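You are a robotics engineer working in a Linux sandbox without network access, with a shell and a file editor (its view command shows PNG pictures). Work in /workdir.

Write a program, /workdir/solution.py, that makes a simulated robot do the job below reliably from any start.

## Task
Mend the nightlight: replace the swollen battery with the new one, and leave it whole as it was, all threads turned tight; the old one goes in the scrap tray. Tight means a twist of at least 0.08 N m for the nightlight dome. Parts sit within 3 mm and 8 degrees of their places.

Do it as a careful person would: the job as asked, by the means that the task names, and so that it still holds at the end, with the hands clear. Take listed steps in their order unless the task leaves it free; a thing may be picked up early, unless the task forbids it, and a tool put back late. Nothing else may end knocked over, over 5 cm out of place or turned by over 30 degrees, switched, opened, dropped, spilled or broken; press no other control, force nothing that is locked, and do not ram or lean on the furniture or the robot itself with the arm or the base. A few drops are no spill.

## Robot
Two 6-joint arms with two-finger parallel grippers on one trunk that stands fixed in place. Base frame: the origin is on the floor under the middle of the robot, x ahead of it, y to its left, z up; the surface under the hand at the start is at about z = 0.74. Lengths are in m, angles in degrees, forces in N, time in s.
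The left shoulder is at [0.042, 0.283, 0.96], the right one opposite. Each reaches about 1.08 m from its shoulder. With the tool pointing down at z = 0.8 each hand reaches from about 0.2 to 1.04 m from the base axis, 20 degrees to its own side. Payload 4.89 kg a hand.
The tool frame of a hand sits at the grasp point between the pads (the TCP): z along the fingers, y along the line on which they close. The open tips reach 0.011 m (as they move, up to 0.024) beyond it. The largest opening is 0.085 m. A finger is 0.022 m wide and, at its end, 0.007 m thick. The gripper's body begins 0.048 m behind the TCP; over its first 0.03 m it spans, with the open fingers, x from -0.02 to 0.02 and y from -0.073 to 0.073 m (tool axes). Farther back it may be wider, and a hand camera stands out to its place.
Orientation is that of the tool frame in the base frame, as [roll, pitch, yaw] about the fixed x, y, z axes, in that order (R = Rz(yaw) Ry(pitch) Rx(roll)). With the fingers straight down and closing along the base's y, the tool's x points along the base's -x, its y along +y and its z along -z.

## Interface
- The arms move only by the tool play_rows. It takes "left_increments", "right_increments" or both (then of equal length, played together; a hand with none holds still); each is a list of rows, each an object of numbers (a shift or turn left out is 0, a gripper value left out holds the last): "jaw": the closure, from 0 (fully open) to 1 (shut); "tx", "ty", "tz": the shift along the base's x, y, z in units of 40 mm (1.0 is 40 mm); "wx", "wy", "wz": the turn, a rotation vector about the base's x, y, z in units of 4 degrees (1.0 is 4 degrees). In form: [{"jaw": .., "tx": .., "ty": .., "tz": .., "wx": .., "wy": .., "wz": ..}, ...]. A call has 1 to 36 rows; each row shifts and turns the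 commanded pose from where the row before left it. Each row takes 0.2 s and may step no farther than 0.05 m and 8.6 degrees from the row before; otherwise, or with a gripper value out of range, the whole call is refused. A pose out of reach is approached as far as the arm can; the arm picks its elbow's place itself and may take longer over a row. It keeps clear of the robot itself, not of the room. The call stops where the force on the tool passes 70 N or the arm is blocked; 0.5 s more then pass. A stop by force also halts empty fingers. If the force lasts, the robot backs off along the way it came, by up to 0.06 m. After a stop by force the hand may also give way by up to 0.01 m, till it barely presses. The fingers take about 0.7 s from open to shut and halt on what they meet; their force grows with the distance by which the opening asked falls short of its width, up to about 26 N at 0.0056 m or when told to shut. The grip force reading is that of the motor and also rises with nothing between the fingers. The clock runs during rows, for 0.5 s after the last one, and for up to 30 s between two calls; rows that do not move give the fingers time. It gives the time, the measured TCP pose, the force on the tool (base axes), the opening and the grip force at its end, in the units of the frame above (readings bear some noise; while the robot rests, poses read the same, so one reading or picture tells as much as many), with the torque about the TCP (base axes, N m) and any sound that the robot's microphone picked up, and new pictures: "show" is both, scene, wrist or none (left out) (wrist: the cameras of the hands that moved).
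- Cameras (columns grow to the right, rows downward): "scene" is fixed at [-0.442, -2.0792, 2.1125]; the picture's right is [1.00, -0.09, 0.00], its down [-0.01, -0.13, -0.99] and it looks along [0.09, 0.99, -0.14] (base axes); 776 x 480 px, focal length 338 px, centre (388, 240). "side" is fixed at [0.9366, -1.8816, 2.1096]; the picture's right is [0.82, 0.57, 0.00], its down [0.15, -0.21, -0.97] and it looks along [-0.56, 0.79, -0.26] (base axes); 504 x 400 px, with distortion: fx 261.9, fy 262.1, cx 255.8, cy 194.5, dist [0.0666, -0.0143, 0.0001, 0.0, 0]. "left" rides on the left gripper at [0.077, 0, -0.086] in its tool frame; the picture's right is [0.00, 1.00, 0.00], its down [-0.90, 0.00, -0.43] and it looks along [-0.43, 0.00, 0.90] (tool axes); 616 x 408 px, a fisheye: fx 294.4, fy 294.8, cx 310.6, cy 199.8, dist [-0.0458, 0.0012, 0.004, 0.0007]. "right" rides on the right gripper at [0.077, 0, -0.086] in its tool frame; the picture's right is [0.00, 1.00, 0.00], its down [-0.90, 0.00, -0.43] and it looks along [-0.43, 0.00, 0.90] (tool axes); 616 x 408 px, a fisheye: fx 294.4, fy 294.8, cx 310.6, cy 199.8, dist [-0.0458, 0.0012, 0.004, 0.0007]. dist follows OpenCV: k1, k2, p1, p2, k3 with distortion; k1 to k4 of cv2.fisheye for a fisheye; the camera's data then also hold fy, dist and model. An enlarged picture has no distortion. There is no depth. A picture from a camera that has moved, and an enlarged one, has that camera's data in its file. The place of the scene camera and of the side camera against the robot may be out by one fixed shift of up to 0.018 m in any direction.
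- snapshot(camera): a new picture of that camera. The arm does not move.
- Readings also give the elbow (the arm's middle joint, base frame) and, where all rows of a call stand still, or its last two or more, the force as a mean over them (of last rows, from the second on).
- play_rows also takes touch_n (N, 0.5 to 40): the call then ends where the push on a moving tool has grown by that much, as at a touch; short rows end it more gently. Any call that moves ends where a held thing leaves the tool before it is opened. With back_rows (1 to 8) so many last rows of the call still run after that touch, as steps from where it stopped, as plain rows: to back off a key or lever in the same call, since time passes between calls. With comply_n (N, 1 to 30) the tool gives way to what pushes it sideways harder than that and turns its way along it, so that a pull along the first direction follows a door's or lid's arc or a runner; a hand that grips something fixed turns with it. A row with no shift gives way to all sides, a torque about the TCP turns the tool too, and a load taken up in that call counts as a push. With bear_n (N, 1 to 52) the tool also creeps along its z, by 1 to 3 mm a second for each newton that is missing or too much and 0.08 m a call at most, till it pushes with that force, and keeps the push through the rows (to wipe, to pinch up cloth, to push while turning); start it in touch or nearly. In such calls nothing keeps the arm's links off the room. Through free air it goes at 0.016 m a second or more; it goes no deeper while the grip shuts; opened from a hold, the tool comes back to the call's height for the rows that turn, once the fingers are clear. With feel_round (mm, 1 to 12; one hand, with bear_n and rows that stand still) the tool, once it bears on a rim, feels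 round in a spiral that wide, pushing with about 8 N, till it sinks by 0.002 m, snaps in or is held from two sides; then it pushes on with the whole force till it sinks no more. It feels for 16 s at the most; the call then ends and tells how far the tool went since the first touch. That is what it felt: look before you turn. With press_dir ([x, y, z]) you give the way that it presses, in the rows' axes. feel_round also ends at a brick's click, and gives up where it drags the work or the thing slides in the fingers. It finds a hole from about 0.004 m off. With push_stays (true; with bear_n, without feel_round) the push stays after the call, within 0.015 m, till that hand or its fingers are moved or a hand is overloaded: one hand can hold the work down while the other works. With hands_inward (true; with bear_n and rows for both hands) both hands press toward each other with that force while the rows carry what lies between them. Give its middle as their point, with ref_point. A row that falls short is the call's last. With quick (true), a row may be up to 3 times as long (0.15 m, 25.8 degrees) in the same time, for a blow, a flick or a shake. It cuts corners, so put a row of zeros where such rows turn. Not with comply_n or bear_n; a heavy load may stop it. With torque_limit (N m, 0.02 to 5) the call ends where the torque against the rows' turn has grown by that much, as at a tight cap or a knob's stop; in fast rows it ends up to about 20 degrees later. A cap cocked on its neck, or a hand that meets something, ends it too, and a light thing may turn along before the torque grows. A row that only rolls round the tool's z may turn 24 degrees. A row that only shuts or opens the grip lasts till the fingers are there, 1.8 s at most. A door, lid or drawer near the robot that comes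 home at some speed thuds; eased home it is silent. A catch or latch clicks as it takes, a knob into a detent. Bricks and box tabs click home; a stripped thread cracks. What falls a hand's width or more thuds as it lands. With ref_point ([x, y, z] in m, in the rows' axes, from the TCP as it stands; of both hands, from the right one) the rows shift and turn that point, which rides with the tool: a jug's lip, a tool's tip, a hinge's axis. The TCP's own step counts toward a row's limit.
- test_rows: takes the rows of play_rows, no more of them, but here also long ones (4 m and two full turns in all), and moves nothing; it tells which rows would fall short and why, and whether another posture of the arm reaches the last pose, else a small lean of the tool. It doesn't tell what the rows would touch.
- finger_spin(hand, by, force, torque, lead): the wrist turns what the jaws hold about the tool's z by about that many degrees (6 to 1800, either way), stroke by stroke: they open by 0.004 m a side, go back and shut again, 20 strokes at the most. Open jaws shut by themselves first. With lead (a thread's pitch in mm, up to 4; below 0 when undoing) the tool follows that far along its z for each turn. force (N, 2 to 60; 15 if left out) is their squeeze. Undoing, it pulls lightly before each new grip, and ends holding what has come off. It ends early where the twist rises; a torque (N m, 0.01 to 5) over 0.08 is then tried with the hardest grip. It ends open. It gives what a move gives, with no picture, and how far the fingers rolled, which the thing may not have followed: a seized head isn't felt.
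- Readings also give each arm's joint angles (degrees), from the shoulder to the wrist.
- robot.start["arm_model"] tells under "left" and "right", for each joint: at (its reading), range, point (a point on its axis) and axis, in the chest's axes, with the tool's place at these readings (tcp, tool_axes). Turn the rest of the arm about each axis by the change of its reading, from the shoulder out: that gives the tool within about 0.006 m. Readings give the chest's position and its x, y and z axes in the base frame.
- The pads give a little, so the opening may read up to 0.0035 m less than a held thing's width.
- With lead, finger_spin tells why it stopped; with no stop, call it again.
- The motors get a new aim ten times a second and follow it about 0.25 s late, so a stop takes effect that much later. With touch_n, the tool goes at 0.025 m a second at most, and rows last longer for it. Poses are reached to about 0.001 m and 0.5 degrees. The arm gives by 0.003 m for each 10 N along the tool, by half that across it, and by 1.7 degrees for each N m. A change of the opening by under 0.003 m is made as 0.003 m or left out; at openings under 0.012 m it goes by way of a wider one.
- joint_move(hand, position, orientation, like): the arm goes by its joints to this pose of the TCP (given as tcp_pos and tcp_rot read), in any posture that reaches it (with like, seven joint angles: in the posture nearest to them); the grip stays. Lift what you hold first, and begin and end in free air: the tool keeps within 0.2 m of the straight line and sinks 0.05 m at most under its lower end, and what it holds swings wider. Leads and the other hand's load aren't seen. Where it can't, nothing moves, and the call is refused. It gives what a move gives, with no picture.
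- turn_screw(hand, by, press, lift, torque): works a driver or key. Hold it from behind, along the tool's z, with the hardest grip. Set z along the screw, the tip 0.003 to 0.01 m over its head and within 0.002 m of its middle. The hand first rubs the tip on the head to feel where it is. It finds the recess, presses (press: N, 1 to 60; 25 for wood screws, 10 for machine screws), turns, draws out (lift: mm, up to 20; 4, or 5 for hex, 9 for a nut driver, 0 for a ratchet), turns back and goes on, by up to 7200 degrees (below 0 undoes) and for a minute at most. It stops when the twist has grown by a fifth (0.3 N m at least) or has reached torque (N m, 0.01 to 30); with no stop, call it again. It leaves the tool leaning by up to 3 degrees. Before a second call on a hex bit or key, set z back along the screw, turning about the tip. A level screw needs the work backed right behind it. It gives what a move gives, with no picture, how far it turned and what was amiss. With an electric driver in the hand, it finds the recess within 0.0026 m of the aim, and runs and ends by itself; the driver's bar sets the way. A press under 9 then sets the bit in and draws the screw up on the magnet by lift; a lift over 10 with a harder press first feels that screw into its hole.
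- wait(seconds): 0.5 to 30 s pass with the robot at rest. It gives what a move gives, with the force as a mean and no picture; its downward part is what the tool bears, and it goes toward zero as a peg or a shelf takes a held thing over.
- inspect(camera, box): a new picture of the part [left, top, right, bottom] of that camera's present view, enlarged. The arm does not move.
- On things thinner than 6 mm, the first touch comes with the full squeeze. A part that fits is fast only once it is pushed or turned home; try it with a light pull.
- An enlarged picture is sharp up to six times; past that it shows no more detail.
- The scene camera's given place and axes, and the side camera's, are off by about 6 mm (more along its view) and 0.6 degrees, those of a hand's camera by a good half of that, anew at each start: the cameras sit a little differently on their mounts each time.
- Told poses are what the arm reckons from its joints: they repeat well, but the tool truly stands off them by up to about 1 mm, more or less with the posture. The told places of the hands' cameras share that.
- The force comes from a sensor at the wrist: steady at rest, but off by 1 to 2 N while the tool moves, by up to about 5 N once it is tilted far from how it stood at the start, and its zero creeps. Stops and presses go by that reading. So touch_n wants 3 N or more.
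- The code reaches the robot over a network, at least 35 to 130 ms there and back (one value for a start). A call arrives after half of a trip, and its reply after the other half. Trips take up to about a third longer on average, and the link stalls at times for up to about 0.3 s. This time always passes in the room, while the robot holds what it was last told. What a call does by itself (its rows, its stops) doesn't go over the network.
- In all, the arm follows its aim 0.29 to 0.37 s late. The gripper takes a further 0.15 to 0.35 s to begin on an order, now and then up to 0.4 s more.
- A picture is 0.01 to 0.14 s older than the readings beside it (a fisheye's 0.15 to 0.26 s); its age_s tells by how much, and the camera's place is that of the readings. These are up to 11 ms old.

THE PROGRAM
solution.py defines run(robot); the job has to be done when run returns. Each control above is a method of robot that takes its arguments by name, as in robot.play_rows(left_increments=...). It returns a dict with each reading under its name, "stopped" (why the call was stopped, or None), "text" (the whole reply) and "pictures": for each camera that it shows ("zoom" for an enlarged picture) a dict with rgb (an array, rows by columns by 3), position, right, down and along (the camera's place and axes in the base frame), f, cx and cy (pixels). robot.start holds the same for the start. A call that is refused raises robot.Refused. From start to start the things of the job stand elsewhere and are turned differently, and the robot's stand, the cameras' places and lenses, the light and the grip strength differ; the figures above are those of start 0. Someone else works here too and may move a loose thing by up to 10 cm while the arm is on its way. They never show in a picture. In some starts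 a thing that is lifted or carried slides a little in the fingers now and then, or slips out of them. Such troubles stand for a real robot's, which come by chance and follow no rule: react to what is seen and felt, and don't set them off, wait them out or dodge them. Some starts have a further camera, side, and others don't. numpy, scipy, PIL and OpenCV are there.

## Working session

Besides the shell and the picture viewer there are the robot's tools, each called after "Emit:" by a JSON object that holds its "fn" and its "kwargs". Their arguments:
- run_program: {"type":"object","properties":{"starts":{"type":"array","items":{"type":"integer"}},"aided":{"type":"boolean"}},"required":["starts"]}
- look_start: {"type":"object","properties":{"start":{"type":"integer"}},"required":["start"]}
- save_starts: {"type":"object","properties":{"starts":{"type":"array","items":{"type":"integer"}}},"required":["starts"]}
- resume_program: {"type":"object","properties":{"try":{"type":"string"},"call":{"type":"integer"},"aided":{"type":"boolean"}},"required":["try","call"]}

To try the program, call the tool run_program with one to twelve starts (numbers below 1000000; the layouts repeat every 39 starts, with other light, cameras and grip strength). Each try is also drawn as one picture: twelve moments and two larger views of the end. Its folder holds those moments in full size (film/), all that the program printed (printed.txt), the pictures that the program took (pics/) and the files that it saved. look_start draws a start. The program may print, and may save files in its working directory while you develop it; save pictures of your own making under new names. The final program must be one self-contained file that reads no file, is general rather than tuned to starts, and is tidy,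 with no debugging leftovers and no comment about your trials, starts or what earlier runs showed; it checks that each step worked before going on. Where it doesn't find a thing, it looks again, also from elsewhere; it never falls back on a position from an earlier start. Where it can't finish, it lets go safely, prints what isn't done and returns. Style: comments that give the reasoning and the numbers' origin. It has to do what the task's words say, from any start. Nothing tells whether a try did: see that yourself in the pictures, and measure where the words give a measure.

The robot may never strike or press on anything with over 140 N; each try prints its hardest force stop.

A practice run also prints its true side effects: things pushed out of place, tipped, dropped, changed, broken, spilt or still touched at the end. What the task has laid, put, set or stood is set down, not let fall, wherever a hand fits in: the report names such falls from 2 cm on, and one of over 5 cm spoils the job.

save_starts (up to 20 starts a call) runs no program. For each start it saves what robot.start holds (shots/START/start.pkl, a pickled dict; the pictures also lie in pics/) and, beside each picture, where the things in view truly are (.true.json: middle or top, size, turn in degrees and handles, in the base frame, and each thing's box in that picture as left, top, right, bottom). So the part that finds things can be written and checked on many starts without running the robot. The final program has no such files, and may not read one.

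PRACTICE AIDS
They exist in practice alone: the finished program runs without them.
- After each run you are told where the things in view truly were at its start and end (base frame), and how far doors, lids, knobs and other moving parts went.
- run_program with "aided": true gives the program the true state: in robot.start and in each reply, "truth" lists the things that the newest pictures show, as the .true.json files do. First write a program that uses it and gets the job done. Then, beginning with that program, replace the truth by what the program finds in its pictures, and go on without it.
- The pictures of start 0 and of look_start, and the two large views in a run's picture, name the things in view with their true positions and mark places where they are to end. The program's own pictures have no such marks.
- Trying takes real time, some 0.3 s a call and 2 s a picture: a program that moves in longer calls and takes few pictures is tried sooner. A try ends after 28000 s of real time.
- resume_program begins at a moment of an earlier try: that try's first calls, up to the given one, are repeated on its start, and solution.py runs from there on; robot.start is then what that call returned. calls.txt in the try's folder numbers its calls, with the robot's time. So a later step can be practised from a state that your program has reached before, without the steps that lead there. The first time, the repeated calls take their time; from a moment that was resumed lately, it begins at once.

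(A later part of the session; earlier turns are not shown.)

```bash
cd /workdir; sed -n 621,634p solution.py; sed -n 685,717p solution.py; sed -n 810,816p solution.py; sed -n 994,1020p solution.py; ls runs/037_start1043/pics | head -80
```

```text
    def look(self, at=None, radius=0.0):
        """A picture: the whole view, or enlarged to take in `radius` round the point `at`."""
        error = self.pose.axes @ self.mount_error
        if at is None:
            return View(self.robot.snapshot(camera=self.name)['pictures'][self.name], error)
        # The camera rides on the tool, so its place and axes in the first picture hold for aiming the box.
        first = View(self.robot.start['pictures'][self.name], 0)
        point = (self.pose_in(self.robot.start) @ self.pose.inverse()).place(at)
        size = np.array(first.rgb.shape[1::-1])
        half = int(np.clip(radius * first.scale(point), 60, size.min() / 2))    # a smaller box shows no more
        u, v = np.clip(first.pixels(point), half, size - half).astype(int).tolist()
        reply = self.robot.inspect(camera=self.name, box=[u - half, v - half, u + half, v + half])
        return View(reply['pictures']['zoom'], error)

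    def search(self, hand, things, near):
        """Leads (thing, pose) to what is lost, as seen from high above: from three sides, then farther out
        toward the hand's own side.  The tilt swings the fingers, and what they hold, out of the view."""
        axis, thing = SWING_AXIS[hand.name], things[0]
        for back, aside, z, yaw, tilt in ((0.02, 0, 1.0, 0, 12), (0.02, 0.05, 1.0, -60, 12),
                                          (0.15, 0, 1.08, 0, 20), (0.08, 0.3, 1.08, 0, 12)):
            middle = near.at[:2] + [0, hand.side * aside]
            way = middle - [back, 0] - axis
            way *= min(1, 0.8 / np.linalg.norm(way))    # the arm's reach at this height
            self.travel(hand, [*(axis + way), z], hand.side * yaw, tilt)
            view, leads = hand.look(), []
            if thing is not NEW and not self.on_lamp(self.places[NEW.name]):
                view.hide(self.places[NEW.name].at, 0.04)   # from afar it would pass for the old one, or the lens
            # 0.24 takes in the 0.1 by which someone may move a thing, and most of what a part rolls.
            areas = [(each, Pose([*middle, TABLE], yaw=near.yaw), 0.24) for each in things]
            if isinstance(thing, Part):
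                areas.append((thing, self.seat_of(thing), 0.03))
            for each, area, reach in areas:
                pose, fit, level_fit = locate(view, each, area, reach, each.span)
                if fit >= each.fit:     # height and lean don't show from so far
                    leads.append((fit + level_fit, each, Pose([*pose.at[:2], area.at[2]], yaw=pose.yaw)))
            yield from (lead[1:] for lead in sorted(leads, key=lambda lead: -lead[0]))

    def find(self, hand, thing, guess, viewpoint):
        """A close-up of a thing where it should be, or else wherever a search leads."""
        for _, lead in chain([(thing, guess)], self.search(hand, [thing], guess)):
            pose = self.close_up(hand, thing, lead, viewpoint)
            if pose:
                return pose
        raise GiveUp(f'the {thing.name} is not to be found')

    # --- getting about

    def check_hold(self):
        self.left.play([{}])
        if abs(self.left.gap - BLOCK_WIDTH) > 0.003:
            raise GiveUp('the lamp has left the left hand')

    # --- handling parts

    def recover(self, hand, part, near):
        """Find out where and how a lost part lies.  One that is not upright is picked up."""
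        hand.set_gap(FULL_GAP)
        for lying, lead in self.search(hand, [part, *FALLEN.get(part.name, ())], near):
            self.places[part.name] = lead
            with suppress(Lost):    # the lead was false, or the part has moved on
                if lying is part:
                    self.find_part(hand, part)
                else:
                    self.take(hand, lying)
                if lying.lean:
                    self.stand_up(hand)
                return
        raise GiveUp(f'the {part.name} is not to be found')

    def with_retries(self, hand, part, attempt):
        """Repeat `attempt` until it tells of success, seeking the part anew whenever it is lost."""
        for _ in range(8):
            try:
                if attempt():
                    return
            except Lost as lost:
                self.recover(hand, part, lost.near)
        raise GiveUp(f'the {part.name} would not stay in the fingers or in its place')

    # --- the steps

000_left.json
000_left.png
000_right.json
000_right.png
000_scene.json
000_scene.png
000_side.json
000_side.png
003_zoom.json
003_zoom.png
007_zoom.json
007_zoom.png
010_left.json
010_left.png
012_right.json
012_right.png
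020_zoom.json
020_zoom.png
033_zoom.json
033_zoom.png
037_zoom.json
037_zoom.png
061_zoom.json
061_zoom.png
064_zoom.json
064_zoom.png
082_zoom.json
082_zoom.png
086_zoom.json
086_zoom.png
104_zoom.json
104_zoom.png
107_zoom.json
107_zoom.png
114_right.json
114_right.png
119_zoom.json
119_zoom.png
122_zoom.json
122_zoom.png
126_zoom.json
126_zoom.png
135_zoom.json
135_zoom.png
145_zoom.json
145_zoom.png
146_zoom.json
146_zoom.png
156_zoom.json
156_zoom.png
159_zoom.json
159_zoom.png
168_zoom.json
168_zoom.png
171_zoom.json
171_zoom.png
183_zoom.json
183_zoom.png
187_zoom.json
187_zoom.png
190_zoom.json
190_zoom.png
201_zoom.json
201_zoom.png
206_zoom.json
206_zoom.png
209_zoom.json
209_zoom.png
216_zoom.json
216_zoom.png
228_zoom.json
228_zoom.png
232_zoom.json
232_zoom.png
237_zoom.json
237_zoom.png
241_zoom.json
241_zoom.png
244_zoom.json
244_zoom.png
```

```bash
cd /workdir; cat > /tmp/evm.py <<'E'
import glob,os
from PIL import Image, ImageDraw
rows=[]
for d in sorted(glob.glob('runs/03[6-9]_*')):
    P=sorted(p for p in glob.glob(d+'/pics/*.png') if not os.path.basename(p).startswith('000'))
    whole=[k for k,p in enumerate(P) if 'zoom' not in p][2:]
    for k in whole:
        rows.append((d[-4:],P[k-1],P[k],P[k+1]))
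print(len(rows))
W,H=230,200
for part,(a,b) in enumerate(((0,8),(8,16))):
    R=rows[a:b]
    im=Image.new('RGB',(2*(2*W+302),H*4))
    for i,(s,*ps) in enumerate(R):
        x=(i%2)*(2*W+302); y=(i//2)*H
        for p,w in zip(ps,(W,302,W)):
            t=Image.open(p).convert('RGB').resize((w,H)); ImageDraw.Draw(t).text((3,3),s+' '+os.path.basename(p),fill=(255,0,0))
            im.paste(t,(x,y)); x+=w
    im.save(f'/tmp/evm{part}.png')
E
python3 /tmp/evm.py
```

```text
15
```

View /tmp/evm0.png

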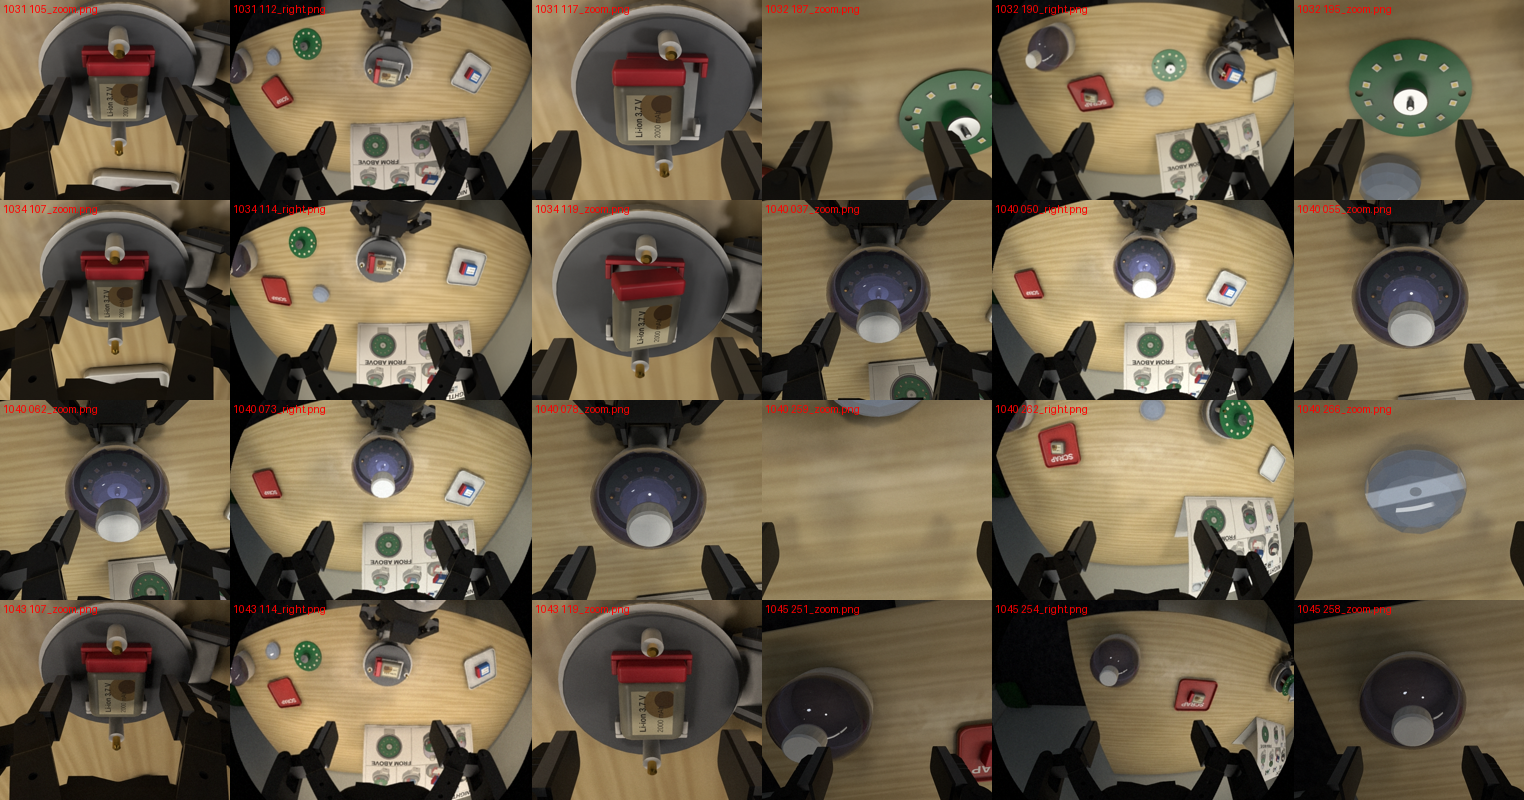

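View /tmp/evm1.png

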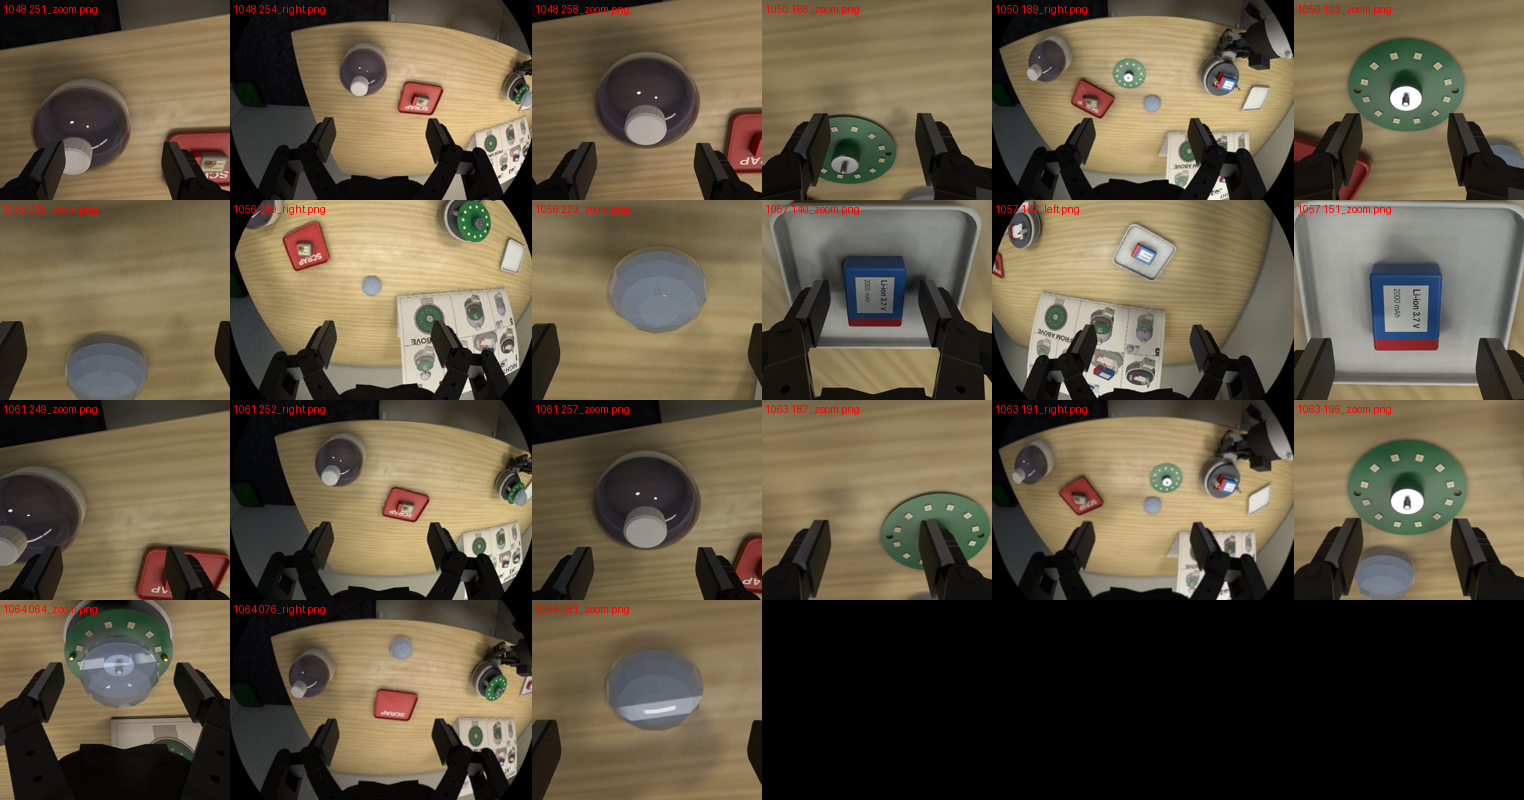

